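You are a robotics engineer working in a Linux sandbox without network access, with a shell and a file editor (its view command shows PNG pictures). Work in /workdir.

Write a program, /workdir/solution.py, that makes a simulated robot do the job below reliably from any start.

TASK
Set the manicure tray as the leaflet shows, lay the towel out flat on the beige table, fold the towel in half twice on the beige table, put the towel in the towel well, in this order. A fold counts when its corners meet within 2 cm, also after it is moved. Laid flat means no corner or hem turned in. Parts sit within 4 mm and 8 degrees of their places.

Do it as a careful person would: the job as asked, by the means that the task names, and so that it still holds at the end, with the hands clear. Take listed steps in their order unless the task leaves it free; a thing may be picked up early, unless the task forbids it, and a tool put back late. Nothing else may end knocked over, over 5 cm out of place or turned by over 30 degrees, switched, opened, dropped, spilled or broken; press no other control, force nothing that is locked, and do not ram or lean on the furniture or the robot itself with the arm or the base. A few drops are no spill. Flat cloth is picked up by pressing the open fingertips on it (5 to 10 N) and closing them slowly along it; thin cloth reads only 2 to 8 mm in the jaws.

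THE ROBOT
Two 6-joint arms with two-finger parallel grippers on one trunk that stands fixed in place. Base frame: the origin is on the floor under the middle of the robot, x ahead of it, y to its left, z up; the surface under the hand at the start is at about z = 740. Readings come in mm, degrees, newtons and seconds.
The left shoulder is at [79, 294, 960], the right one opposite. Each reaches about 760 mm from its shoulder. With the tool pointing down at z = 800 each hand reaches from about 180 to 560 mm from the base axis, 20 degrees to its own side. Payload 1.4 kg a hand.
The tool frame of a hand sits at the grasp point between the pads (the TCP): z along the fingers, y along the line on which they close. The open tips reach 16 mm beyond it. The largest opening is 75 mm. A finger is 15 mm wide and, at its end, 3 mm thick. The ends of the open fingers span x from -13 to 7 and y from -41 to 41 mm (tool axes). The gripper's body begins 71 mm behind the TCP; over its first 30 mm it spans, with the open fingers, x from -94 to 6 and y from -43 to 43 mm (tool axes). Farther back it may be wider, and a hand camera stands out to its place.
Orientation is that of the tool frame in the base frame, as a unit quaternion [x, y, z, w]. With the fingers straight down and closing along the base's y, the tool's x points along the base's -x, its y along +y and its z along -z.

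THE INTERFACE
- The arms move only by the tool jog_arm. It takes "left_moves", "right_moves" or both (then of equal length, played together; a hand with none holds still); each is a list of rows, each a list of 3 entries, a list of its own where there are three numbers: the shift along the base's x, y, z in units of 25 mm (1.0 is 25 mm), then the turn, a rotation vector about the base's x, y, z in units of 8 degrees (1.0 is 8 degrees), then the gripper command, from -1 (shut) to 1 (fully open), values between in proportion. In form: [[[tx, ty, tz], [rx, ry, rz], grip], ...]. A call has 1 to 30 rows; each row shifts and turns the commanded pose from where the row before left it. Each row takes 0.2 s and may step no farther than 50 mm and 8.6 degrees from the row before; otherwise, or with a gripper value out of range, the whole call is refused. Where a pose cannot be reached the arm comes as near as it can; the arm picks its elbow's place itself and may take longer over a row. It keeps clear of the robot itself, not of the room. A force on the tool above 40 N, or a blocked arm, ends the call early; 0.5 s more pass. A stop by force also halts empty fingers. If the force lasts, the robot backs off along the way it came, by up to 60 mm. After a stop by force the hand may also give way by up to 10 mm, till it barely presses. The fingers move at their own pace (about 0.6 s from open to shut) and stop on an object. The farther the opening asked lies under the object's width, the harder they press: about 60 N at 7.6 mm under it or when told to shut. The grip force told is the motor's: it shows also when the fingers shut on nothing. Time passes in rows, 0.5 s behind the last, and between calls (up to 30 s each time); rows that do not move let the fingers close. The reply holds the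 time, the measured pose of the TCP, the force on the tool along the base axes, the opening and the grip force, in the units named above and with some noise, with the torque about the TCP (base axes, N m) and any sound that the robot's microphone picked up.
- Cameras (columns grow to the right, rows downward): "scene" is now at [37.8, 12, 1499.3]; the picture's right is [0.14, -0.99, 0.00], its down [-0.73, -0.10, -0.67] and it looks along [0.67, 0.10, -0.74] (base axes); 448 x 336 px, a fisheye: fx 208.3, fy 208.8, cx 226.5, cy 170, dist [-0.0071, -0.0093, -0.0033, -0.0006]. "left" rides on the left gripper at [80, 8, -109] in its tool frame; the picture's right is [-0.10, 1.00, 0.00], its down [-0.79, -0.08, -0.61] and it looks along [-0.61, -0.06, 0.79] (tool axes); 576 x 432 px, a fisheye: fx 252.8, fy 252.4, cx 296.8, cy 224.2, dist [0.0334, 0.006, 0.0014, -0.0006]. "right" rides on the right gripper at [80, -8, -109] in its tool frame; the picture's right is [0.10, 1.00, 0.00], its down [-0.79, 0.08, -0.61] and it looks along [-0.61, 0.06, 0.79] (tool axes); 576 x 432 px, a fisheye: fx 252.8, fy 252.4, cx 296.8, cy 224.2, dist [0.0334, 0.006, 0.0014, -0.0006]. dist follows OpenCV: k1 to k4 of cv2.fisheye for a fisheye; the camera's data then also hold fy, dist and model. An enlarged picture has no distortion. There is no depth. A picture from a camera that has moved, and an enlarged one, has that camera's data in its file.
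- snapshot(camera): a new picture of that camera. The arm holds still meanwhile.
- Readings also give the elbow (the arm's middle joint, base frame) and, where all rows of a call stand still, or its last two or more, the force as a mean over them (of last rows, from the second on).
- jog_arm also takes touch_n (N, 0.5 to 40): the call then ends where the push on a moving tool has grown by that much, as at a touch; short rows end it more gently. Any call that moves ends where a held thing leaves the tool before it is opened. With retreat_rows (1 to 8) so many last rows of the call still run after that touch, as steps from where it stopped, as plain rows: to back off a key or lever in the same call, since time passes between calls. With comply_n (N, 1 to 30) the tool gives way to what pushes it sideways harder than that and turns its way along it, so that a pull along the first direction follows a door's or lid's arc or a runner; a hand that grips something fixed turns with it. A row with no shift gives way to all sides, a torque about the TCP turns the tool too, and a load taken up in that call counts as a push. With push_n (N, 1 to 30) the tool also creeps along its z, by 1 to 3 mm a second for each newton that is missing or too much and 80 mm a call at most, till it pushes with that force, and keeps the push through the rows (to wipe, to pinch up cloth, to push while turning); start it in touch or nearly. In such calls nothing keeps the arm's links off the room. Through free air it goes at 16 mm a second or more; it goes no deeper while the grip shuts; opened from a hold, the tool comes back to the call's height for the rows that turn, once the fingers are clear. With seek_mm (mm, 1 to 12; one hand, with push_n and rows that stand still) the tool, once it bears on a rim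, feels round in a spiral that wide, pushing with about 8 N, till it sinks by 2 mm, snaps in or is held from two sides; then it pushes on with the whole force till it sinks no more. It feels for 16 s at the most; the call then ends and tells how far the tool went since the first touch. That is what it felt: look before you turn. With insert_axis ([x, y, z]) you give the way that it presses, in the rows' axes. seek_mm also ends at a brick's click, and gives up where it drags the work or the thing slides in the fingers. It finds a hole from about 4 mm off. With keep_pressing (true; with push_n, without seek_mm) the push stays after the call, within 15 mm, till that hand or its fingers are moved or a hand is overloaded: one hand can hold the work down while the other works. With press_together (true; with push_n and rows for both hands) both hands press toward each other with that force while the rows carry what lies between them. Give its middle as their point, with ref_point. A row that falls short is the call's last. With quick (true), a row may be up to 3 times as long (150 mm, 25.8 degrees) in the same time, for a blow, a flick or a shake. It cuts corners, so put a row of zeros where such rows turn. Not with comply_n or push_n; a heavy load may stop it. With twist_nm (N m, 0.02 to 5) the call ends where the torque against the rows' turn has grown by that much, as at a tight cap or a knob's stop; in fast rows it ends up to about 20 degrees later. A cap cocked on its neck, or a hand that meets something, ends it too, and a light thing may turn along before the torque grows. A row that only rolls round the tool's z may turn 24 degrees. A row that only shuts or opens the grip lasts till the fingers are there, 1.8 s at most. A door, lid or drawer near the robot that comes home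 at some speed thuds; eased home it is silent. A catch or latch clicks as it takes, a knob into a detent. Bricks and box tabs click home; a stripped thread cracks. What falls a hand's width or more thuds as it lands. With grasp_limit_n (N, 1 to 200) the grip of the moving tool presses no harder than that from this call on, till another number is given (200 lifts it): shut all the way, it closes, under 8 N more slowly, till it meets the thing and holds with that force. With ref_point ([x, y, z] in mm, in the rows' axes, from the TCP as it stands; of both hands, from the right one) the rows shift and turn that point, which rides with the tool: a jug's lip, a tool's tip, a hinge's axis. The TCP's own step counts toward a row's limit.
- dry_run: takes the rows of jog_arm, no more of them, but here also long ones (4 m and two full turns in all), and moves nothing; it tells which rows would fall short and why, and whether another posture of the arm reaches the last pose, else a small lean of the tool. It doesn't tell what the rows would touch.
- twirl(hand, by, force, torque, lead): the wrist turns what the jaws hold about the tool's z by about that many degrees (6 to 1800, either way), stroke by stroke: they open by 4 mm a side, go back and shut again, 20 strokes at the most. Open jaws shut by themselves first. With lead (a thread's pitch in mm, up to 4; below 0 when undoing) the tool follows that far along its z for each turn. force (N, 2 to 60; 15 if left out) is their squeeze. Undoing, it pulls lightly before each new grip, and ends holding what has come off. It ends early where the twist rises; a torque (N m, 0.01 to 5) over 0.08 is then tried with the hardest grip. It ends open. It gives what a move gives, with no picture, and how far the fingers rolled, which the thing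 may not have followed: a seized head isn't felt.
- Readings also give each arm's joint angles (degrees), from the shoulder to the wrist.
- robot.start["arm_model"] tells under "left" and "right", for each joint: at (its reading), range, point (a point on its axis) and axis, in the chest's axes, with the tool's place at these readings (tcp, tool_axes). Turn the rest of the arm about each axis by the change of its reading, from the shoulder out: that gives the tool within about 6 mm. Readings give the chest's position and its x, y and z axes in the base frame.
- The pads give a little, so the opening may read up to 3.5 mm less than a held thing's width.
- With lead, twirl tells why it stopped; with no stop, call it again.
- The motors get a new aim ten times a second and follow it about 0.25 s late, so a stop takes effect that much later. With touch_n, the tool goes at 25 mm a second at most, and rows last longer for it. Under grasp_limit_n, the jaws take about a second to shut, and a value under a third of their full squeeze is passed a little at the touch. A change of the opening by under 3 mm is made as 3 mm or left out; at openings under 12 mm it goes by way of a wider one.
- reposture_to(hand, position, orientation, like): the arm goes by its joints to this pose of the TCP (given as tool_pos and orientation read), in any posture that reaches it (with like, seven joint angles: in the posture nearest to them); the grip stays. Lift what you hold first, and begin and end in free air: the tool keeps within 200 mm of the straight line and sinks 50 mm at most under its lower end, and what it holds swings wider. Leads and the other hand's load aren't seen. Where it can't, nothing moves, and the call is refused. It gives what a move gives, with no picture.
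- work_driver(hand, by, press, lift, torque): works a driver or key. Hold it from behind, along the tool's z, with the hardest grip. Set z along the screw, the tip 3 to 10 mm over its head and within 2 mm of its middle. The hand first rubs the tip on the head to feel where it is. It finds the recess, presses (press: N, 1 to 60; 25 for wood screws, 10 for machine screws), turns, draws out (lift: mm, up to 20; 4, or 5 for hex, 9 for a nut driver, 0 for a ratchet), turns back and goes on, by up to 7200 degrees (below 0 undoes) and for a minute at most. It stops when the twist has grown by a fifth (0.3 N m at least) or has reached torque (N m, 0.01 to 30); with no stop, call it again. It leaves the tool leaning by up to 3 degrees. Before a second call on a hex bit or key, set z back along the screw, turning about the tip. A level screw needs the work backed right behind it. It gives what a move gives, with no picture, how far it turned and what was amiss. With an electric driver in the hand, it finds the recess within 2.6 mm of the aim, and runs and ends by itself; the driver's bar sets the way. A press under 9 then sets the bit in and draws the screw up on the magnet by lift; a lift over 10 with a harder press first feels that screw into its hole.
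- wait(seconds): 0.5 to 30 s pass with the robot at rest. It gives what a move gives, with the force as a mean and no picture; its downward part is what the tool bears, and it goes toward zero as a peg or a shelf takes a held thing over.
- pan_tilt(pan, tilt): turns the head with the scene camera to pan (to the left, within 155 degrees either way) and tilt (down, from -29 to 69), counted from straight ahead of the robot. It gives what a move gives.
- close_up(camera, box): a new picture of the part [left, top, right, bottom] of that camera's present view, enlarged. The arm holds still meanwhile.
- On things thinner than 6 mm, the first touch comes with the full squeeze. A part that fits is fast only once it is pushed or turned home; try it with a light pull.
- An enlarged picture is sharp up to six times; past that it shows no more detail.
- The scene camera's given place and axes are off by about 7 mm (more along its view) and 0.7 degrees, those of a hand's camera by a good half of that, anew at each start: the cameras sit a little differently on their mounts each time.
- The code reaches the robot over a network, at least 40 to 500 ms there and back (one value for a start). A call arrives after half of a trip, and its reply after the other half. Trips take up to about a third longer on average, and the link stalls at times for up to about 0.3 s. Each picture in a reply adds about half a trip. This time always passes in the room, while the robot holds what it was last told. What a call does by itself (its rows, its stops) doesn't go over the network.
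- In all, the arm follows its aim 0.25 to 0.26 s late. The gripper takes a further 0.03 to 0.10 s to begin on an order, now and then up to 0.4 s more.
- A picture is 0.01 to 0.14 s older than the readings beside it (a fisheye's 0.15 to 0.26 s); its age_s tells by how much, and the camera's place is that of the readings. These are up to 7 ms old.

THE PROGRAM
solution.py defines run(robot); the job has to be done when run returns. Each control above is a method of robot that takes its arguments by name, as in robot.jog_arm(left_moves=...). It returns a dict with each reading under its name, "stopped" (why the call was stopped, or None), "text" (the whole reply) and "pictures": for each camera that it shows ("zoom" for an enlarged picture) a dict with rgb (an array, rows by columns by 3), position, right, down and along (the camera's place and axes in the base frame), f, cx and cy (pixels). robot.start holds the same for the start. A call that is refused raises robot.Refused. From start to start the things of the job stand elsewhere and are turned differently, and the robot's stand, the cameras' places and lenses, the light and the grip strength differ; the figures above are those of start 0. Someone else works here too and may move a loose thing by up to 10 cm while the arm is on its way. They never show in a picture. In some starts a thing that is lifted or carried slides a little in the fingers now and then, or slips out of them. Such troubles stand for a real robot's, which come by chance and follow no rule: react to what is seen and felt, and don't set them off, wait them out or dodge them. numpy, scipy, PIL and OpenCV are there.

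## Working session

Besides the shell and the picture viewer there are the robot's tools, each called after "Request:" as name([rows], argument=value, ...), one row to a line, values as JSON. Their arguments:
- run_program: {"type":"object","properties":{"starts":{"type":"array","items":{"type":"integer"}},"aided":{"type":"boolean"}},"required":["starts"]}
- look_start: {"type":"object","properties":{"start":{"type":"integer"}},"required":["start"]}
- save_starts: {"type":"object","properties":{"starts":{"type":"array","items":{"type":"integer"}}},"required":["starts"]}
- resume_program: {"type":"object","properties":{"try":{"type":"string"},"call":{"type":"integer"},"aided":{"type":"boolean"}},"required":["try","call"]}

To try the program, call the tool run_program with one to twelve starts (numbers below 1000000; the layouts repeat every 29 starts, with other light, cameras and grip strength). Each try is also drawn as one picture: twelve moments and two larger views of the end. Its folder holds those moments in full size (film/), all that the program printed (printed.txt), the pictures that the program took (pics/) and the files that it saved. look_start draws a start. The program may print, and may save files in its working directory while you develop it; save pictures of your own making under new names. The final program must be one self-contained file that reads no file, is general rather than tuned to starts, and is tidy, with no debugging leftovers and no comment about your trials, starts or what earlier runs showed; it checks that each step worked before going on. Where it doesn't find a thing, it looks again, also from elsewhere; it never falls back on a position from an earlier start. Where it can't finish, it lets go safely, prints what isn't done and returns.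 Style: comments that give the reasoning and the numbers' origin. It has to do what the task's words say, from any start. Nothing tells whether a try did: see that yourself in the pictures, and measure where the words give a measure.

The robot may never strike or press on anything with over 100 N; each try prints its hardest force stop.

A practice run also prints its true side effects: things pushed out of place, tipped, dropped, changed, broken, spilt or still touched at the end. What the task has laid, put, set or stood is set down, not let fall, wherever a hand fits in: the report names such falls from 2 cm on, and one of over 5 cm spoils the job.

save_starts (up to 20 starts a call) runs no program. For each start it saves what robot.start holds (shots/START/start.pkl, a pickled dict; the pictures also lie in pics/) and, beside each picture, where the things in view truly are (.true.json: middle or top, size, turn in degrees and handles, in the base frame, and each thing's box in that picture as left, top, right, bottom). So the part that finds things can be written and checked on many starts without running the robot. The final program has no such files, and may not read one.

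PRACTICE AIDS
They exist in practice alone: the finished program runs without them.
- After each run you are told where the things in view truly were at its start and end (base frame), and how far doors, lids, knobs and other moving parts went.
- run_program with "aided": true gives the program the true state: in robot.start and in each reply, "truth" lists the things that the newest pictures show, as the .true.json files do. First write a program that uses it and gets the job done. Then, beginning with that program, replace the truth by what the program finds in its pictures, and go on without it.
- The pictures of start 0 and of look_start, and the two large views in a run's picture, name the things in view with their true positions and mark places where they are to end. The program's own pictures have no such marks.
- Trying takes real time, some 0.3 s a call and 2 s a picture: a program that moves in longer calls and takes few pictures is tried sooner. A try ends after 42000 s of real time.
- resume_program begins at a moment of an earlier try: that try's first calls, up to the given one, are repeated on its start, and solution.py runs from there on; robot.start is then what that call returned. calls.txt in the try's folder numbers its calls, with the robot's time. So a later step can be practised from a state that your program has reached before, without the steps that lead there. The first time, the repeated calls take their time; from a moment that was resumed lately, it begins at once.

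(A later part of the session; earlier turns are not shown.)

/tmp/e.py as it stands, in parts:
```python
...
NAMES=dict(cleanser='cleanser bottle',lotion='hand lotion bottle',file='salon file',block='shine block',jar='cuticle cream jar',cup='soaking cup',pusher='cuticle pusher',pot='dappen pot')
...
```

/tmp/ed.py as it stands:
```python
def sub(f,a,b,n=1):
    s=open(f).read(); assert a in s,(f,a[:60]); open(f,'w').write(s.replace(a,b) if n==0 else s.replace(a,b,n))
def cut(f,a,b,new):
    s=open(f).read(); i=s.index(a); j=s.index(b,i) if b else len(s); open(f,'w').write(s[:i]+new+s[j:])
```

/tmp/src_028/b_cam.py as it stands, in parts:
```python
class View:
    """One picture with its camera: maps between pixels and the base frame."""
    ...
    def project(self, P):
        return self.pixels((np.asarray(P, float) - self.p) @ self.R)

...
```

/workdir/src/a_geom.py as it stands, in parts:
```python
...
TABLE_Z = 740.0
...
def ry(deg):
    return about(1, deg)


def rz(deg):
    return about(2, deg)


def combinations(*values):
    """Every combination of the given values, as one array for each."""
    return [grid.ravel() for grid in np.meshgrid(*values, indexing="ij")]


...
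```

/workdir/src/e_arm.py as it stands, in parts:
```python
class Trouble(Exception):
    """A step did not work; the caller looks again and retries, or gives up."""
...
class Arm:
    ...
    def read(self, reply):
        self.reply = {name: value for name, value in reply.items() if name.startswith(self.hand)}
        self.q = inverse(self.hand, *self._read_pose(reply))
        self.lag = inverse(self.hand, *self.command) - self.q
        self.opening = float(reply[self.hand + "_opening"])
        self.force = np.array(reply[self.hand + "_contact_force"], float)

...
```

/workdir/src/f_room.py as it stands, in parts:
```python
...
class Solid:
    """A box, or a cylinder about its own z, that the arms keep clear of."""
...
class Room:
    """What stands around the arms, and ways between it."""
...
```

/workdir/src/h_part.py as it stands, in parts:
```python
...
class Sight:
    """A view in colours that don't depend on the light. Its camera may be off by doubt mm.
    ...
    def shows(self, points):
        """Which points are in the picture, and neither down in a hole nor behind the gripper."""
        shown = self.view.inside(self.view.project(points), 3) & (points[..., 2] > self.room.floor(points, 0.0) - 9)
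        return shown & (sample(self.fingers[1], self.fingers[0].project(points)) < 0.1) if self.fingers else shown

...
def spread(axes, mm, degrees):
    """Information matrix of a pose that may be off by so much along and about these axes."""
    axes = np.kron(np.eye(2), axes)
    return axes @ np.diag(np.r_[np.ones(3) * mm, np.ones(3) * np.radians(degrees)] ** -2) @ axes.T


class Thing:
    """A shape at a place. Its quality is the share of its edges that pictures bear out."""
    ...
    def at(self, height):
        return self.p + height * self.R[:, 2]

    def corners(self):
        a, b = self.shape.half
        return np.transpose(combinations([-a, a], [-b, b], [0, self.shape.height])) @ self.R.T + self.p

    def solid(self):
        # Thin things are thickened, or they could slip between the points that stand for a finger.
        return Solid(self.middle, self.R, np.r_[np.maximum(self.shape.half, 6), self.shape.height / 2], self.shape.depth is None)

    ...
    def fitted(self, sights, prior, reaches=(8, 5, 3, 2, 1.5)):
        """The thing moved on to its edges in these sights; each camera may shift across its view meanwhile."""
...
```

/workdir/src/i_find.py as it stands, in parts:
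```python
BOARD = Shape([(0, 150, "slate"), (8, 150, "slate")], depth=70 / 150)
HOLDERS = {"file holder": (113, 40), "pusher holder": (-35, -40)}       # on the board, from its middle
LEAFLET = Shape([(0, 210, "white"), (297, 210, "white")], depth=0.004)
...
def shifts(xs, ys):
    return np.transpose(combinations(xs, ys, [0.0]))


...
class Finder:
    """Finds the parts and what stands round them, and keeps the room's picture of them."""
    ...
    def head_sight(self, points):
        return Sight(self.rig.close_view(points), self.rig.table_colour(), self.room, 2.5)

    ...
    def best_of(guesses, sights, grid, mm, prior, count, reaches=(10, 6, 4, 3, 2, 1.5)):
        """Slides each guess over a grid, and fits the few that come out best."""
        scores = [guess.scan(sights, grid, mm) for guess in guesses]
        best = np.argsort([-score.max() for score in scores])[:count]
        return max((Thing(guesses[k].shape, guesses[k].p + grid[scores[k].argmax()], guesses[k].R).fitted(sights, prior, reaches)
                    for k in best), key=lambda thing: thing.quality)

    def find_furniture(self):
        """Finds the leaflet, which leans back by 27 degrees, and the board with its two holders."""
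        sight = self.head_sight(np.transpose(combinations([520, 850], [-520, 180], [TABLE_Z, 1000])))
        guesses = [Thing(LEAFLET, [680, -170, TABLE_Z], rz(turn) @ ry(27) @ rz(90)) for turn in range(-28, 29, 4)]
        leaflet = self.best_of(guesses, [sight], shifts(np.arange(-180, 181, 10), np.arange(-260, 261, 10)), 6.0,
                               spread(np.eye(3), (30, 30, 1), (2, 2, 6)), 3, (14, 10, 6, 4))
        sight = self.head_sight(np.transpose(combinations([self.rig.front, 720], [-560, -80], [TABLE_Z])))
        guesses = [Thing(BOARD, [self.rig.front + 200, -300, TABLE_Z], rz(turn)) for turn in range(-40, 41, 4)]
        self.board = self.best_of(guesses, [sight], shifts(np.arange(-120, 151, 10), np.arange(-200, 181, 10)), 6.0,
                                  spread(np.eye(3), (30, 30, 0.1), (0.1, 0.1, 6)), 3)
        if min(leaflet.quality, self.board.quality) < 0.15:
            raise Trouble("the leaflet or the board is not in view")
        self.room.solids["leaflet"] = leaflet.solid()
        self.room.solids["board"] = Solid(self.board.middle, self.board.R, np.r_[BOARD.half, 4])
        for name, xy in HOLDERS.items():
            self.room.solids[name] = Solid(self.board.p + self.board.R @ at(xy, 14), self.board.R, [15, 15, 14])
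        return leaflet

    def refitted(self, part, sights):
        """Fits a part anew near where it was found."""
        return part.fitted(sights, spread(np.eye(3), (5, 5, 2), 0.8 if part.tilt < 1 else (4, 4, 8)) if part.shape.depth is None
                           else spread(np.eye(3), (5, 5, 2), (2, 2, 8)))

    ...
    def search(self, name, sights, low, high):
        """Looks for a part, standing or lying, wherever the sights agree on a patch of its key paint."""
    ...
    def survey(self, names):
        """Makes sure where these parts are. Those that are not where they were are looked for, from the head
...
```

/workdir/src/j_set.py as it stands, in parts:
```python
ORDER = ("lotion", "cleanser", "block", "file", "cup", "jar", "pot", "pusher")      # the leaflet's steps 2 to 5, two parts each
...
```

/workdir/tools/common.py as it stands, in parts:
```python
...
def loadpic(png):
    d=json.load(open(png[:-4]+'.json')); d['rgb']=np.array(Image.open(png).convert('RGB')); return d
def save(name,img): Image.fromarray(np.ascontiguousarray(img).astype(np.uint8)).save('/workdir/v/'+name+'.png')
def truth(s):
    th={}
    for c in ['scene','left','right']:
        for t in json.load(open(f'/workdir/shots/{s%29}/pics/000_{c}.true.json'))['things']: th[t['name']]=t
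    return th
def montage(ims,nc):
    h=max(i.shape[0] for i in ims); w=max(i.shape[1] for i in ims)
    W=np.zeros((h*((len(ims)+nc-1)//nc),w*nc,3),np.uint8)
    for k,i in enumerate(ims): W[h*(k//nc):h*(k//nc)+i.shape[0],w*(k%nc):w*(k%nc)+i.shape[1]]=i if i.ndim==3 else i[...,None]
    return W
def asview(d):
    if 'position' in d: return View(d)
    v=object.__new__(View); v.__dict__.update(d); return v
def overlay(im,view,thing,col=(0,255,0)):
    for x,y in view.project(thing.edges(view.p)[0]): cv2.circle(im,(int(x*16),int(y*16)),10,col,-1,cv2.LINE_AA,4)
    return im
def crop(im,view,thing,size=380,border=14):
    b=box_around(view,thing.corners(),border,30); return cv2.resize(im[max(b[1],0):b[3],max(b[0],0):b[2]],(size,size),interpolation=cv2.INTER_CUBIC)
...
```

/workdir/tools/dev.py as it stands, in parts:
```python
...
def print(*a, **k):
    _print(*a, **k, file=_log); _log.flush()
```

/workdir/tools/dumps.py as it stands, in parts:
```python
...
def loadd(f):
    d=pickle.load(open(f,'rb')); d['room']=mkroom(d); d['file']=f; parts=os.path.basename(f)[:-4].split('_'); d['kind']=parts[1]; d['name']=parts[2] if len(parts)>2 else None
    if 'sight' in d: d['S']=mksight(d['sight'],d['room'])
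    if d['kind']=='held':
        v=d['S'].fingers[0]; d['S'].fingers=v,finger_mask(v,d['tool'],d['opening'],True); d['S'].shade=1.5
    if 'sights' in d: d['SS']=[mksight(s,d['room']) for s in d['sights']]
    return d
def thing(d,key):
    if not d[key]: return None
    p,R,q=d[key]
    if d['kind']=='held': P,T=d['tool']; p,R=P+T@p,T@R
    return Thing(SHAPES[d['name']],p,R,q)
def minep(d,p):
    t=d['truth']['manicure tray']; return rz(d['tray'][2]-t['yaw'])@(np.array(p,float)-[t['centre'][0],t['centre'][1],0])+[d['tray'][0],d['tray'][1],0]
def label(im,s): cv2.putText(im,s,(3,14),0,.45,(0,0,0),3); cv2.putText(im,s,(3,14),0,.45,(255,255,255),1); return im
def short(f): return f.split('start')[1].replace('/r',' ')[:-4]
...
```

```bash
cd /workdir; grep -h '^leaflet' runs/046_start*/log.txt; ls runs/046_start11/pics | head -20; cat > /tmp/fu.py <<'E'
exec(open('/workdir/tools/dumps.py').read())
class R: pass
ims=[]
for r in sorted(glob.glob('runs/046_start*')):
    ps=sorted(glob.glob(r+'/pics/*.png')); s=int(r.split('start')[1]); th=truth(s)
    z=[p for p in ps if 'zoom' in p][1:3]; w=[p for p in ps if 'scene' in p][0]
    rig=object.__new__(Rig); rig.wide=View(loadpic(w)); rig.room=Room({}); views=[View(loadpic(p)) for p in z]; it=iter(views); rig.close_view=lambda *a: next(it)
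    t=th['beige table']; rig.front=t['centre'][0]-min(t['size'][:2])/2 if 0 else 215
    F=Finder(rig); got=[]; bo=F.best_of; F.best_of=lambda *a: got.append(bo(*a)) or got[-1]
    try: F.find_furniture()
    except Trouble as e: print(e)
    L=[v for k,v in th.items() if 'leaf' in k]; print(s,got[0].middle,'%.2f'%got[0].quality,L and L[0]['centre'],got[1].middle,'%.2f'%got[1].quality)
    for v,g in zip(views,got): ims.append(label(cv2.resize(overlay(v.rgb.copy(),v,g),(260,260),interpolation=cv2.INTER_AREA),'%d %.2f'%(s,g.quality)))
save('m',montage(ims,6))
E
python /tmp/fu.py
```

```text
leaflet [ 634.9 -150.6  742.3] q 0.35 board [ 407.2 -264.7  740. ] q 0.38 cpu 0.5
leaflet [ 615.1 -196.9  746.4] q 0.52 board [ 372.4 -297.   740. ] q 0.45 cpu 0.5
leaflet [ 652.3 -111.2  741.1] q 0.34 board [ 409.9 -246.9  740. ] q 0.43 cpu 0.5
leaflet [ 605.  -137.2  743.3] q 0.19 board [ 417.9 -255.9  740. ] q 0.55 cpu 0.5
leaflet [ 622.3 -244.2  741.9] q 0.35 board [ 357.1 -337.3  740. ] q 0.63 cpu 0.5
leaflet [ 611.7 -141.8  742.7] q 0.23 board [ 408.8 -243.5  740. ] q 0.43 cpu 0.5
leaflet [ 680.7 -209.3  744.4] q 0.33 board [ 456.  -309.5  740. ] q 0.55 cpu 0.5
leaflet [ 658.  -120.   741.3] q 0.23 board [ 409.1 -247.5  740. ] q 0.47 cpu 0.5
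leaflet [698.1 -63.8 742. ] q 0.39 board [ 470.  -199.1  740. ] q 0.62 cpu 0.5
leaflet [ 637.2 -218.4  743.2] q 0.32 board [ 390.6 -360.3  740. ] q 0.61 cpu 0.6
leaflet [ 648.2 -130.1  742.5] q 0.39 board [ 402.5 -259.5  740. ] q 0.52 cpu 0.5
000_left.json
000_left.png
000_right.json
000_right.png
000_scene.json
000_scene.png
009_scene.json
009_scene.png
010_zoom.json
010_zoom.png
011_zoom.json
011_zoom.png
012_zoom.json
012_zoom.png
0 [ 710.25 -123.74  871.92] 0.38 [] [ 413.18 -240.79  743.99] 0.43
the leaflet or the board is not in view
11 [ 703.43 -154.04  872.  ] 0.12 [] [ 409.9  -257.36  744.  ] 0.67
14 [ 685.68 -199.6   872.85] 0.53 [] [ 361.51 -295.77  743.99] 0.34
16 [ 714.91 -120.88  873.49] 0.36 [] [ 402.01 -256.37  744.  ] 0.48
19 [ 689.62 -126.22  872.02] 0.20 [] [ 423.72 -253.61  743.99] 0.55
2 [ 694.   -247.95  872.55] 0.38 [] [ 358.31 -348.44  743.99] 0.57
21 [ 709.39 -144.    871.98] 0.23 [] [ 425.98 -239.19  743.99] 0.59
25 [ 752.2  -198.67  873.2 ] 0.35 [] [ 458.52 -300.3   743.99] 0.54
26 [ 740.36 -105.77  872.48] 0.21 [] [ 420.21 -248.71  744.  ] 0.47
27 [764.79 -84.76 872.58] 0.29 [] [ 461.48 -207.9   744.  ] 0.54
5 [ 645.23 -213.1   872.09] 0.32 [] [ 394.39 -362.41  744.  ] 0.65
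7 [ 724.45 -128.25  872.91] 0.37 [] [ 405.39 -241.56  744.  ] 0.61
```

View /workdir/v/m.png

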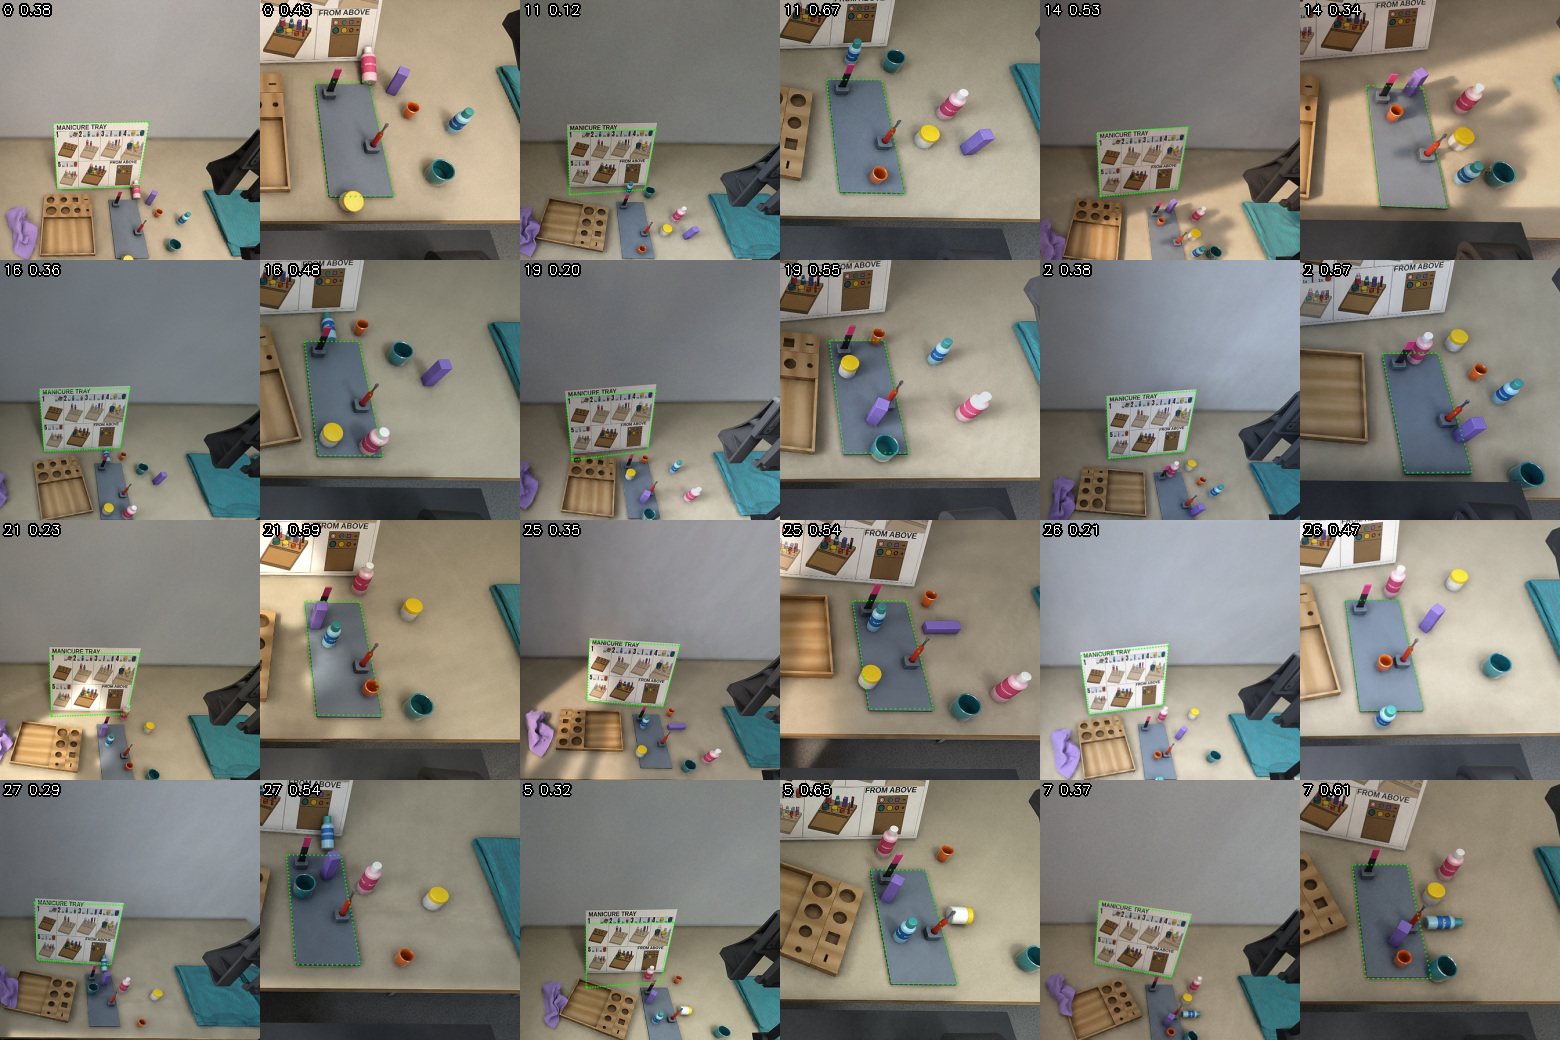

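```bash
cd /workdir; python - <<'E'
exec(open('/tmp/ed.py').read())
f='src/i_find.py'
cut(f,'''        leaflet = self.best_of(guesses''','''        sight = self.head_sight(np.transpose(combinations([self.rig.front, 720]''','''        prior = spread(np.eye(3), (30, 30, 1), (2, 2, 6))
        leaflet = self.best_of(guesses, [sight], shifts(np.arange(-180, 181, 10), np.arange(-260, 261, 10)), 6.0, prior, 3, (14, 10, 6, 4))
        # Its printed frame and the table's far edge look much like its own edges, so each of them is tried.
        leaflet = max((Thing(LEAFLET, leaflet.p + shift, leaflet.R).fitted([sight], prior, (8, 6, 4, 4))
                       for shift in shifts(np.arange(-30, 91, 10), (-10, 10))), key=lambda thing: thing.quality)
''')
sub(f,'''        if min(leaflet.quality, self.board.quality) < 0.15:
            raise Trouble("the leaflet or the board is not in view")
''','''        if self.board.quality < 0.15:
            raise Trouble("the board is not in view")
''')
E
sed -i 's/    try: F.find_furniture()/    try: got[0]=F.find_furniture()/; s/got\[0\]=F.find_furniture()/L_=F.find_furniture(); got[0]=L_/' /tmp/fu.py; sed -i 's/for v,g in zip(views,got): ims.append(label(cv2.resize(overlay(v.rgb.copy(),v,g),(260,260),interpolation=cv2.INTER_AREA)/for v,g in zip(views[:1],got): ims.append(label(crop(overlay(v.rgb.copy(),v,g),v,g,330,20)/; s/montage(ims,6)/montage(ims,4)/' /tmp/fu.py; python /tmp/fu.py
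```

```text
0 [ 710.54 -123.67  871.66] 0.39 [] [ 413.18 -240.79  743.99] 0.43
11 [ 749.06 -162.95  871.97] 0.16 [] [ 409.9  -257.36  744.  ] 0.67
14 [ 680.76 -189.29  873.2 ] 0.37 [] [ 361.51 -295.77  743.99] 0.34
16 [ 715.45 -120.75  874.43] 0.38 [] [ 402.01 -256.37  744.  ] 0.48
19 [ 728.04 -132.91  871.65] 0.22 [] [ 423.72 -253.61  743.99] 0.55
2 [ 701.16 -257.45  871.85] 0.29 [] [ 358.31 -348.44  743.99] 0.57
21 [ 744.65 -153.28  872.05] 0.24 [] [ 425.98 -239.19  743.99] 0.59
25 [ 752.54 -198.58  873.91] 0.36 [] [ 458.52 -300.3   743.99] 0.54
26 [ 744.56 -104.35  872.57] 0.21 [] [ 420.21 -248.71  744.  ] 0.47
27 [765.14 -84.8  872.8 ] 0.30 [] [ 461.48 -207.9   744.  ] 0.54
5 [ 643.73 -212.92  872.09] 0.32 [] [ 394.39 -362.41  744.  ] 0.65
7 [ 725.08 -128.59  873.47] 0.37 [] [ 405.39 -241.56  744.  ] 0.61
```

View /workdir/v/m.png

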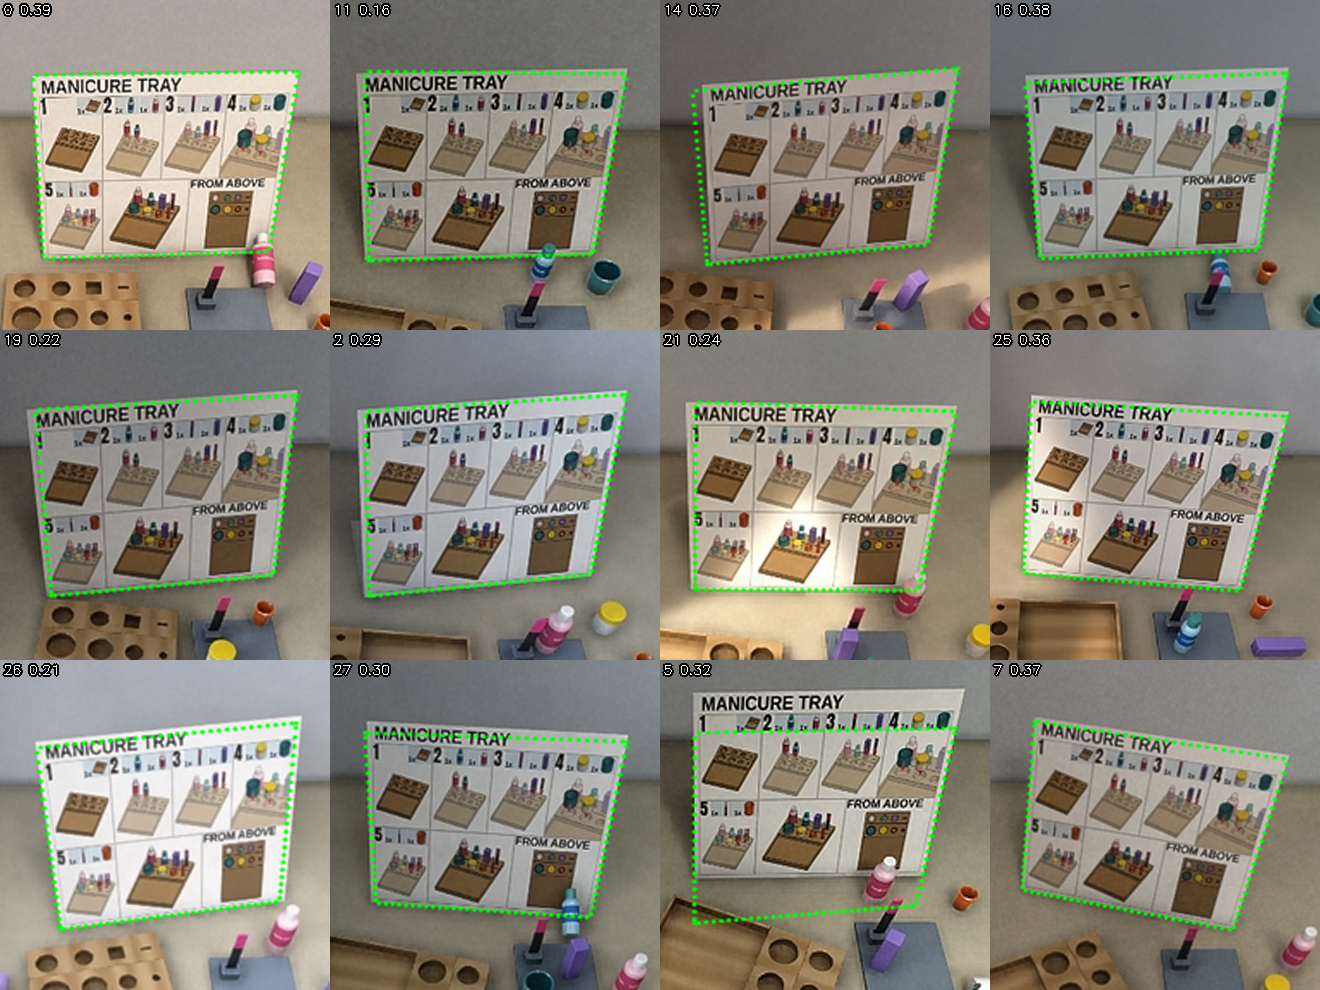

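```bash
cd /workdir; python - <<'E'
exec(open('/tmp/ed.py').read())
f='src/i_find.py'
cut(f,'''    def find_furniture(self):''','''    def refitted(''','''    def find_board(self):
        """Finds the board with its two holders, anywhere before the right arm."""
        sight = self.head_sight(np.transpose(combinations([self.rig.front, 720], [-560, -80], [TABLE_Z])))
        guesses = [Thing(BOARD, [self.rig.front + 200, -300, TABLE_Z], rz(turn)) for turn in range(-40, 41, 4)]
        board = self.best_of(guesses, [sight], shifts(np.arange(-120, 151, 10), np.arange(-200, 181, 10)), 6.0,
                             spread(np.eye(3), (30, 30, 0.1), (0.1, 0.1, 6)), 3)
        if board.quality < 0.15:
            raise Trouble("the board is not in view")
        self.board, self.room.solids["board"] = board, Solid(board.middle, board.R, np.r_[BOARD.half, 4])
        for name, xy in HOLDERS.items():
            self.room.solids[name] = Solid(board.p + board.R @ at(xy, 14), board.R, [15, 15, 14])

    def find_leaflet(self):
        """Finds the leaflet, which stands behind the board and leans back by 27 degrees."""
        guesses = [Thing(LEAFLET, self.board.p + [245, 115, 0], rz(turn) @ ry(27) @ rz(90)) for turn in range(-28, 29, 4)]
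        sight, prior = self.head_sight(np.vstack([guess.corners() for guess in guesses])), spread(np.eye(3), (30, 30, 1), (2, 2, 6))
        leaflet = self.best_of(guesses, [sight], shifts(np.arange(-30, 41, 5), np.arange(-70, 71, 5)), 6.0, prior, 3, (10, 6, 4))
        # Its printed frame looks much like its edges, so fits are begun on either side.
        leaflet = max((Thing(LEAFLET, leaflet.p + shift, leaflet.R).fitted([sight], prior, (8, 6, 4, 4))
                       for shift in shifts(np.arange(-20, 41, 10), (-10, 0, 10))), key=lambda thing: thing.quality)
        self.room.solids["leaflet"] = leaflet.solid()
        return leaflet

''')
E
python - <<'E'
exec(open('/tmp/ed.py').read())
sub('/tmp/fu.py',"it=iter(views)","it=iter(views[::-1])")
sub('/tmp/fu.py',"L_=F.find_furniture(); got[0]=L_","F.find_board(); got=[F.find_leaflet(),got[0]]")
E
python /tmp/fu.py; cat > /tmp/sv.py <<'E'
exec(open('/workdir/tools/dumps.py').read())
import multiprocessing,time
cv2.setNumThreads(1)
def one(f):
    d=loadd(f); rig=object.__new__(Rig); rig.room=d['room']; F=Finder(rig); out=[]; ims=[]
    for n in ORDER:
        t0=time.process_time(); p=F.search(n,d['SS'],d['low'],d['high']); t=d['truth'][NAMES[n]]; e=p.middle-minep(d,t['centre']) if p else None
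        bad=p is None or np.linalg.norm(e)>9 or abs(p.tilt-t['tilt'])>5 or p.quality<.4
        out.append('%s %s'%(n[:3],'none' if not p else '%.2f'%p.quality+(' BAD %s t%.0f/%d'%(e.round().astype(int).tolist(),p.tilt,t['tilt']) if bad else '')))
    return short(f)+' '+' | '.join(out)
fs=[sorted(glob.glob(r+'/r*survey.pkl'))[0] for r in sorted(glob.glob('runs/%s_start*'%os.environ.get('B','046'))) if glob.glob(r+'/r*survey.pkl')]
with multiprocessing.Pool(2) as p:
    for r in p.map(one,fs): print(r)
E
time python /tmp/sv.py
```

```text
0 [ 710.54 -123.8   871.63] 0.39 [] [ 413.18 -240.79  743.99] 0.43
11 [ 745.93 -152.68  872.16] 0.19 [] [ 409.9  -257.36  744.  ] 0.67
14 [ 686.2  -199.6   873.22] 0.53 [] [ 361.51 -295.77  743.99] 0.34
16 [ 715.36 -120.9   874.4 ] 0.38 [] [ 402.01 -256.37  744.  ] 0.48
19 [ 720.27 -122.72  872.8 ] 0.29 [] [ 423.72 -253.61  743.99] 0.55
2 [ 694.46 -247.94  872.6 ] 0.39 [] [ 358.31 -348.44  743.99] 0.57
21 [ 738.7  -142.12  872.59] 0.30 [] [ 425.98 -239.19  743.99] 0.59
25 [ 752.54 -198.59  873.91] 0.36 [] [ 458.52 -300.3   743.99] 0.54
26 [ 740.79 -105.58  872.47] 0.21 [] [ 420.21 -248.71  744.  ] 0.47
27 [765.51 -84.34 872.81] 0.31 [] [ 461.48 -207.9   744.  ] 0.54
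5 [ 722.86 -217.33  872.55] 0.33 [] [ 394.39 -362.41  744.  ] 0.65
7 [ 725.56 -128.12  873.32] 0.37 [] [ 405.39 -241.56  744.  ] 0.61
0 001_survey lot 0.45 | cle 0.57 | blo 0.71 | fil 0.57 | cup 0.59 | jar 0.43 | pot 0.51 | pus 0.52
14 001_survey lot 0.47 | cle 0.62 | blo 0.65 | fil 0.46 | cup 0.57 | jar 0.45 | pot 0.53 | pus 0.56
16 001_survey lot 0.51 | cle 0.47 | blo 0.67 | fil 0.58 | cup 0.59 | jar 0.52 | pot 0.52 | pus 0.57
19 001_survey lot 0.46 | cle 0.63 | blo 0.58 | fil 0.56 | cup 0.60 | jar 0.64 | pot 0.55 | pus 0.56
2 001_survey lot 0.57 | cle 0.63 | blo 0.58 | fil 0.49 | cup 0.58 | jar 0.55 | pot 0.51 | pus 0.48
21 001_survey lot 0.39 BAD [3, 0, 0] t0/0 | cle 0.55 | blo 0.58 | fil 0.49 | cup 0.62 | jar 0.43 | pot 0.60 | pus 0.56
25 001_survey lot 0.51 | cle 0.56 | blo 0.64 | fil 0.55 | cup 0.63 | jar 0.53 | pot 0.53 | pus 0.54
26 001_survey lot 0.41 | cle 0.54 | blo 0.68 | fil 0.57 | cup 0.55 | jar 0.42 | pot 0.52 | pus 0.50
27 001_survey lot 0.52 | cle 0.62 | blo 0.50 | fil 0.60 | cup 0.69 | jar 0.52 | pot 0.58 | pus 0.53
5 001_survey lot 0.46 | cle 0.52 | blo 0.50 | fil 0.56 | cup 0.51 | jar 0.58 | pot 0.54 | pus 0.48
7 001_survey lot 0.49 | cle 0.62 | blo 0.50 | fil 0.56 | cup 0.67 | jar 0.50 | pot 0.62 | pus 0.47
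real	0m43.717s
user	1m19.147s
sys	0m0.650s
```

```bash
cd /workdir; cat > /tmp/sv2.py <<'E'
exec(open('/workdir/tools/dumps.py').read())
import multiprocessing,time
cv2.setNumThreads(1)
def one(f):
    d=loadd(f); rig=object.__new__(Rig); rig.room=d['room']; F=Finder(rig); out=[]
    for n in ORDER:
        t=d['truth'][NAMES[n]]; c=minep(d,t['centre']); SS=[]
        p=F.search(n,d['SS'],d['low'],d['high'])
        head=[s for s in d['SS'] if not s.fingers]; hq=p.fitted(head,spread(np.eye(3),1.,1.),(4,2)).quality
        for s in d['SS']:
            v=asview(s.view.__dict__); m=np.zeros(v.rgb.shape[:2],np.uint8); cv2.fillConvexPoly(m,cv2.convexHull(v.project(p.corners()).round().astype(np.int32)),1); m=cv2.dilate(m,np.ones((7,7)))
            v.rgb=cv2.inpaint(v.rgb,m,3,cv2.INPAINT_TELEA); SS.append(Sight(v,s.table,s.room,s.doubt,s.fingers))
        q=F.search(n,SS,d['low'],d['high']); out.append('%s %.2f h%.2f'%(n[:3],q.quality if q else 0,hq))
    return short(f)+' '+' | '.join(out)
fs=[sorted(glob.glob(r+'/r*survey.pkl'))[0] for r in sorted(glob.glob('runs/%s_start*'%os.environ.get('B','046'))) if glob.glob(r+'/r*survey.pkl')]
def pick(f):
    d=loadd(f); rig=object.__new__(Rig); rig.room=d['room']; F=Finder(rig); g=thing(d,'guess'); t=d['truth'][NAMES[d['name']]]; S=d['S']
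    p=F.refitted(g,[S]); return d['name'],'%s:%.2f/%.0f'%(short(f).split('_')[0].replace(' ','_'),p.quality,p.tilt-t['tilt'])
with multiprocessing.Pool(2) as p:
    for r in p.map(one,fs): print(r)
    R=p.map(pick,sorted(glob.glob('runs/046*/r*_pick_*')))
for n in ORDER: print(n,' '.join(b for a,b in R if a==n))
E
time python /tmp/sv2.py
```

```text
0 001_survey lot 0.09 h0.49 | cle 0.11 h0.59 | blo 0.15 h0.76 | fil 0.18 h0.57 | cup 0.15 h0.60 | jar 0.16 h0.43 | pot 0.23 h0.48 | pus 0.14 h0.56
14 001_survey lot 0.09 h0.50 | cle 0.14 h0.65 | blo 0.12 h0.66 | fil 0.13 h0.43 | cup 0.14 h0.60 | jar 0.16 h0.49 | pot 0.22 h0.49 | pus 0.12 h0.61
16 001_survey lot 0.08 h0.54 | cle 0.11 h0.41 | blo 0.12 h0.69 | fil 0.16 h0.57 | cup 0.15 h0.65 | jar 0.14 h0.60 | pot 0.22 h0.50 | pus 0.14 h0.57
19 001_survey lot 0.07 h0.53 | cle 0.11 h0.66 | blo 0.15 h0.65 | fil 0.21 h0.56 | cup 0.13 h0.67 | jar 0.11 h0.69 | pot 0.23 h0.54 | pus 0.13 h0.57
2 001_survey lot 0.07 h0.61 | cle 0.13 h0.69 | blo 0.15 h0.59 | fil 0.14 h0.40 | cup 0.11 h0.58 | jar 0.17 h0.59 | pot 0.17 h0.50 | pus 0.09 h0.52
21 001_survey lot 0.07 h0.39 | cle 0.08 h0.54 | blo 0.13 h0.58 | fil 0.13 h0.27 | cup 0.15 h0.62 | jar 0.17 h0.42 | pot 0.22 h0.56 | pus 0.14 h0.56
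25 001_survey lot 0.11 h0.54 | cle 0.09 h0.55 | blo 0.12 h0.66 | fil 0.14 h0.61 | cup 0.18 h0.64 | jar 0.14 h0.54 | pot 0.25 h0.49 | pus 0.13 h0.52
26 001_survey lot 0.06 h0.43 | cle 0.12 h0.56 | blo 0.13 h0.72 | fil 0.14 h0.53 | cup 0.16 h0.48 | jar 0.14 h0.41 | pot 0.21 h0.50 | pus 0.14 h0.49
27 001_survey lot 0.09 h0.57 | cle 0.12 h0.69 | blo 0.14 h0.46 | fil 0.17 h0.57 | cup 0.14 h0.74 | jar 0.16 h0.56 | pot 0.21 h0.59 | pus 0.15 h0.50
5 001_survey lot 0.08 h0.53 | cle 0.00 h0.53 | blo 0.17 h0.60 | fil 0.12 h0.59 | cup 0.14 h0.51 | jar 0.12 h0.55 | pot 0.17 h0.49 | pus 0.12 h0.43
7 001_survey lot 0.10 h0.51 | cle 0.13 h0.62 | blo 0.15 h0.55 | fil 0.14 h0.54 | cup 0.16 h0.68 | jar 0.15 h0.52 | pot 0.22 h0.62 | pus 0.16 h0.50
lotion 0_002:0.45/0 0_003:0.51/0 0_004:0.47/1 0_005:0.51/1 0_006:0.45/1 0_007:0.52/0 14_002:0.43/0 16_002:0.47/0 19_002:0.38/0 19_003:0.36/0 2_002:0.67/0 2_003:0.69/0 21_002:0.44/0 21_032:0.28/0 25_002:0.49/0 25_003:0.53/0 25_004:0.49/0 26_002:0.49/0 27_002:0.50/0 5_002:0.50/0 7_002:0.53/0
cleanser 0_008:0.62/0 14_008:0.71/0 14_013:0.70/0 19_012:0.69/0 2_008:0.73/0 21_033:0.70/0 25_014:0.76/0 26_007:0.62/0 26_012:0.68/0 5_007:0.70/0 5_008:0.71/0 5_009:0.71/1 7_007:0.74/1 7_008:0.72/2
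block 0_015:0.78/0 0_017:0.77/1 14_018:0.77/1 14_020:0.76/1 16_007:0.76/1 16_009:0.80/1 19_017:0.74/1 19_019:0.75/1 2_013:0.77/0 2_015:0.77/0 21_038:0.79/0 21_040:0.80/1 25_019:0.27/-49 25_020:0.27/-49 25_022:0.26/-51 26_017:0.76/1 26_019:0.76/0 27_007:0.74/1 27_009:0.73/1 5_014:0.79/1 5_016:0.81/1 7_009:0.73/1 7_011:0.73/1
file 0_018:0.61/-1 14_021:0.50/0 14_028:0.39/1 16_010:0.73/0 16_020:0.15/-88 19_020:0.45/0 2_016:0.71/0 2_040:0.50/-0 21_041:0.66/0 25_023:0.72/-1 25_026:0.70/0 26_020:0.76/-0 27_010:0.84/1 5_017:0.75/0 7_012:0.62/0
cup 0_042:0.70/0 0_043:0.69/0 0_052:0.15/0 0_054:0.69/0 0_064:0.50/1 14_033:0.71/0 16_022:0.70/0 19_026:0.78/0 19_039:0.61/-1 2_045:0.71/0 2_059:0.24/81 21_046:0.70/0 21_047:0.71/0 21_048:0.72/0 21_049:0.70/0 21_050:0.72/0 21_051:0.72/0 25_027:0.75/0 27_015:0.74/0 5_026:0.03/9 5_028:0.71/0 5_040:0.33/17 7_017:0.73/-1 7_018:0.77/-1 7_019:0.76/-1
jar 16_027:0.48/0 16_028:0.49/0 16_029:0.42/0 16_030:0.48/1 16_031:0.45/1 16_032:0.46/1 21_052:0.54/0 25_032:0.46/0 27_025:0.56/0 27_037:0.50/0 27_038:0.56/0 5_041:0.69/1 7_024:0.54/0
pot 16_033:0.70/0 16_040:0.56/0 25_038:0.69/0 25_042:0.65/0 27_043:0.65/1 27_044:0.66/1 5_046:0.72/0 5_054:0.29/87 7_029:0.63/0 7_030:0.62/0 7_031:0.57/0 7_032:0.65/0 7_033:0.60/0 7_034:0.58/0
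pusher 16_041:0.53/0 16_042:0.58/0 16_043:0.57/0 16_044:0.52/0 16_045:0.55/0 16_046:0.54/0 27_051:0.56/0 27_052:0.56/0 27_053:0.56/0 7_035:0.57/0 7_036:0.57/0 7_037:0.61/0 7_038:0.58/0 7_039:0.54/0 7_040:0.60/0
real	1m35.606s
user	2m51.658s
sys	0m1.590s
```

```bash
cd /workdir; cat /tmp/pp.py; grep -E 'cleanser' v/all.txt | head -3; sed -n 1,200p runs/046_start7/log.txt | grep -v '^  \(held\|tray\)' | cut -c1-170 | sed -n 10,24p
```

```text
__name__='x'; exec(open('/workdir/tools/plan_test.py').read())
if os.environ.get('O'): ORDER=tuple(os.environ['O'].split())
for n in map(int,sys.argv[1:]):
    m,rig=fake(n); S=Setting(rig); F=S.finder; t=m.truth; so=rig.room.solids
    for k in [k for k in so if k not in('wall','sill','tray')]: del so[k]
    b=t['manicure board']; B=Thing(BOARD,at(b['centre'],740),rz(b['yaw']+90)); so['board']=Solid(B.middle,B.R,np.r_[BOARD.half,4])
    for name,xy in HOLDERS.items(): so[name]=Solid(B.p+B.R@at(xy,14),B.R,[15,15,14])
    tb=t['beige table']['top']; l=dict(centre=[max(720,tb[0]+105),tb[1]+240],yaw=-90); R=rz(l['yaw']+90); so['leaflet']=Thing(LEAFLET,at(l['centre'],740)-88*R[:,0],R@ry(27)@rz(90)).solid()
    for name in ORDER:
        T=t[NAMES[name]]; R=rz(T['yaw'])@ry(T['tilt']*(T['tilt']>5)); F.note(name,Thing(SHAPES[name],np.array(T['centre'])-R[:,2]*SHAPES[name].height/2,R))
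    out=[]; t0=time.process_time()
    for name in ORDER:
        try:
            mv=S.choose(name); z=mv.part.R.T@mv.pose[1]
            out.append('%s %s%3.0f/%-3.0f%s'%(name[:3],'L' if mv.arm.hand=='left' else '',mv.cost,math.degrees(math.atan2(-z[2,0],-z[2,2])),('STOP%d'%mv.goal.tilt) if np.linalg.norm(mv.goal.p-S.hole(name).p)>1 else ''))
        except Trouble as e: out.append(name[:3]+' NONE')
        F.note(name,S.hole(name))
    print('%2d'%n,*out,'cpu %.0f'%(time.process_time()-t0),flush=True)
   cleanser bottle {centre: [430, -504, 782], size: [30, 30, 84], yaw: 74, tilt: 0, foot_top_z: [740, 824]}
   cleanser bottle {centre: [348, -471, 782], size: [30, 30, 84], yaw: -127, tilt: 0, foot_top_z: [740, 824]}
   cleanser bottle {centre: [382, -529, 782], size: [30, 30, 84], yaw: 90, tilt: 0, foot_top_z: [740, 824]}
  USING TRUTH
 found pusher [2, 1, 0] tilt 0/0 q 0.55
survey t 34 cpu 3.5
lotion t 34 call 29 right cost 7 lean 15 width 36 room 9  cpu 0.4
  pick look [-0.8  1.4  2.3] tilt 0 q 0.57
  lower True [5.6 6.2 2.5] [-4.  -2.3  5. ]
  set look [-3.9  1.   1.7] tilt 0 q 0.47
cleanser t 96 call 68 right cost 32 lean 62 width 30 room 9  cpu 0.3
  pick look [-0.3 -0.7 -0.2] tilt 98 q 0.63
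Tray: the hand cannot get at the cleanser
cleanser t 114 call 77 right cost 49 lean 75 width 30 room 9 STOP cpu 3.2
  pick look [-0.1  0.2  0.8] tilt 98 q 0.62
  STOP the arm stopped: stopped in row 7 (right hand): the held thing left the tool; the commanded pose is now the measured one [('left', [2.0, -46.0, 5.0, -34.0, -0.0, 0
Tray: the arm stopped: stopped in row 7 (right hand): the held thing left the tool; the commanded pose is now the measured one
SKIPPED cleanser
```

```bash
cd /workdir; cat > /tmp/nu.py <<'E'
exec(open('/workdir/tools/dumps.py').read())
ims=[]
for s,n in ((7,'cleanser'),(16,'cleanser'),(27,'cleanser'),(0,'lotion'),(25,'block'),(5,'jar')):
    d=loadd(sorted(glob.glob('runs/046_start%d/r*survey.pkl'%s))[0]); rig=object.__new__(Rig); rig.room=d['room']; F=Finder(rig); p=F.search(n,d['SS'],d['low'],d['high'])
    print(s,n,p.p,p.R[:,2],'tilt %.0f'%p.tilt,d['truth'][NAMES[n]])
    v=max([x.view for x in d['SS'] if x.shows(p.middle)],key=lambda v:v.f[0]/np.linalg.norm(v.p-p.middle)); ims.append(label(crop(overlay(v.rgb.copy(),v,p),v,p,400,60),'%d'%s))
save('m',montage(ims,3))
E
python /tmp/nu.py
```

```text
7 cleanser [ 372.93 -338.79  754.84] [ 0.   -1.   -0.01] tilt 91 {'name': 'cleanser bottle', 'centre': [388.0, -378.0, 755.0], 'size': [30.0, 30.0, 84.0], 'yaw': 1.0, 'tilt': 90, 'foot_top_z': [735.0, 775.0]}
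16 cleanser [ 557.68 -238.    752.69] [ 1.    0.02 -0.01] tilt 90 {'name': 'cleanser bottle', 'centre': [592.0, -247.0, 755.0], 'size': [30.0, 30.0, 84.0], 'yaw': -90.0, 'tilt': 90, 'foot_top_z': [738.0, 772.0]}
27 cleanser [ 630.93 -229.96  752.29] [0.88 0.03 0.48] tilt 62 {'name': 'cleanser bottle', 'centre': [662.0, -239.0, 773.0], 'size': [30.0, 30.0, 84.0], 'yaw': 134.0, 'tilt': 60, 'foot_top_z': [734.0, 812.0]}
0 lotion [ 551.65 -332.91  754.45] [ 0.97 -0.07  0.23] tilt 77 {'name': 'hand lotion bottle', 'centre': [605.0, -326.0, 768.0], 'size': [36.0, 36.0, 99.0], 'yaw': -117.0, 'tilt': 76, 'foot_top_z': [733.0, 804.0]}
25 block [ 517.14 -408.66  750.15] [ 0.01 -1.   -0.01] tilt 91 {'name': 'shine block', 'centre': [528.0, -445.0, 752.0], 'size': [25.0, 25.0, 85.0], 'yaw': 0.0, 'tilt': 90, 'foot_top_z': [740.0, 765.0]}
5 jar [ 394.92 -446.89  758.55] [-0.06 -1.    0.02] tilt 89 {'name': 'cuticle cream jar', 'centre': [403.0, -465.0, 760.0], 'size': [42.0, 42.0, 44.0], 'yaw': 0.0, 'tilt': 88, 'foot_top_z': [732.0, 789.0]}
```

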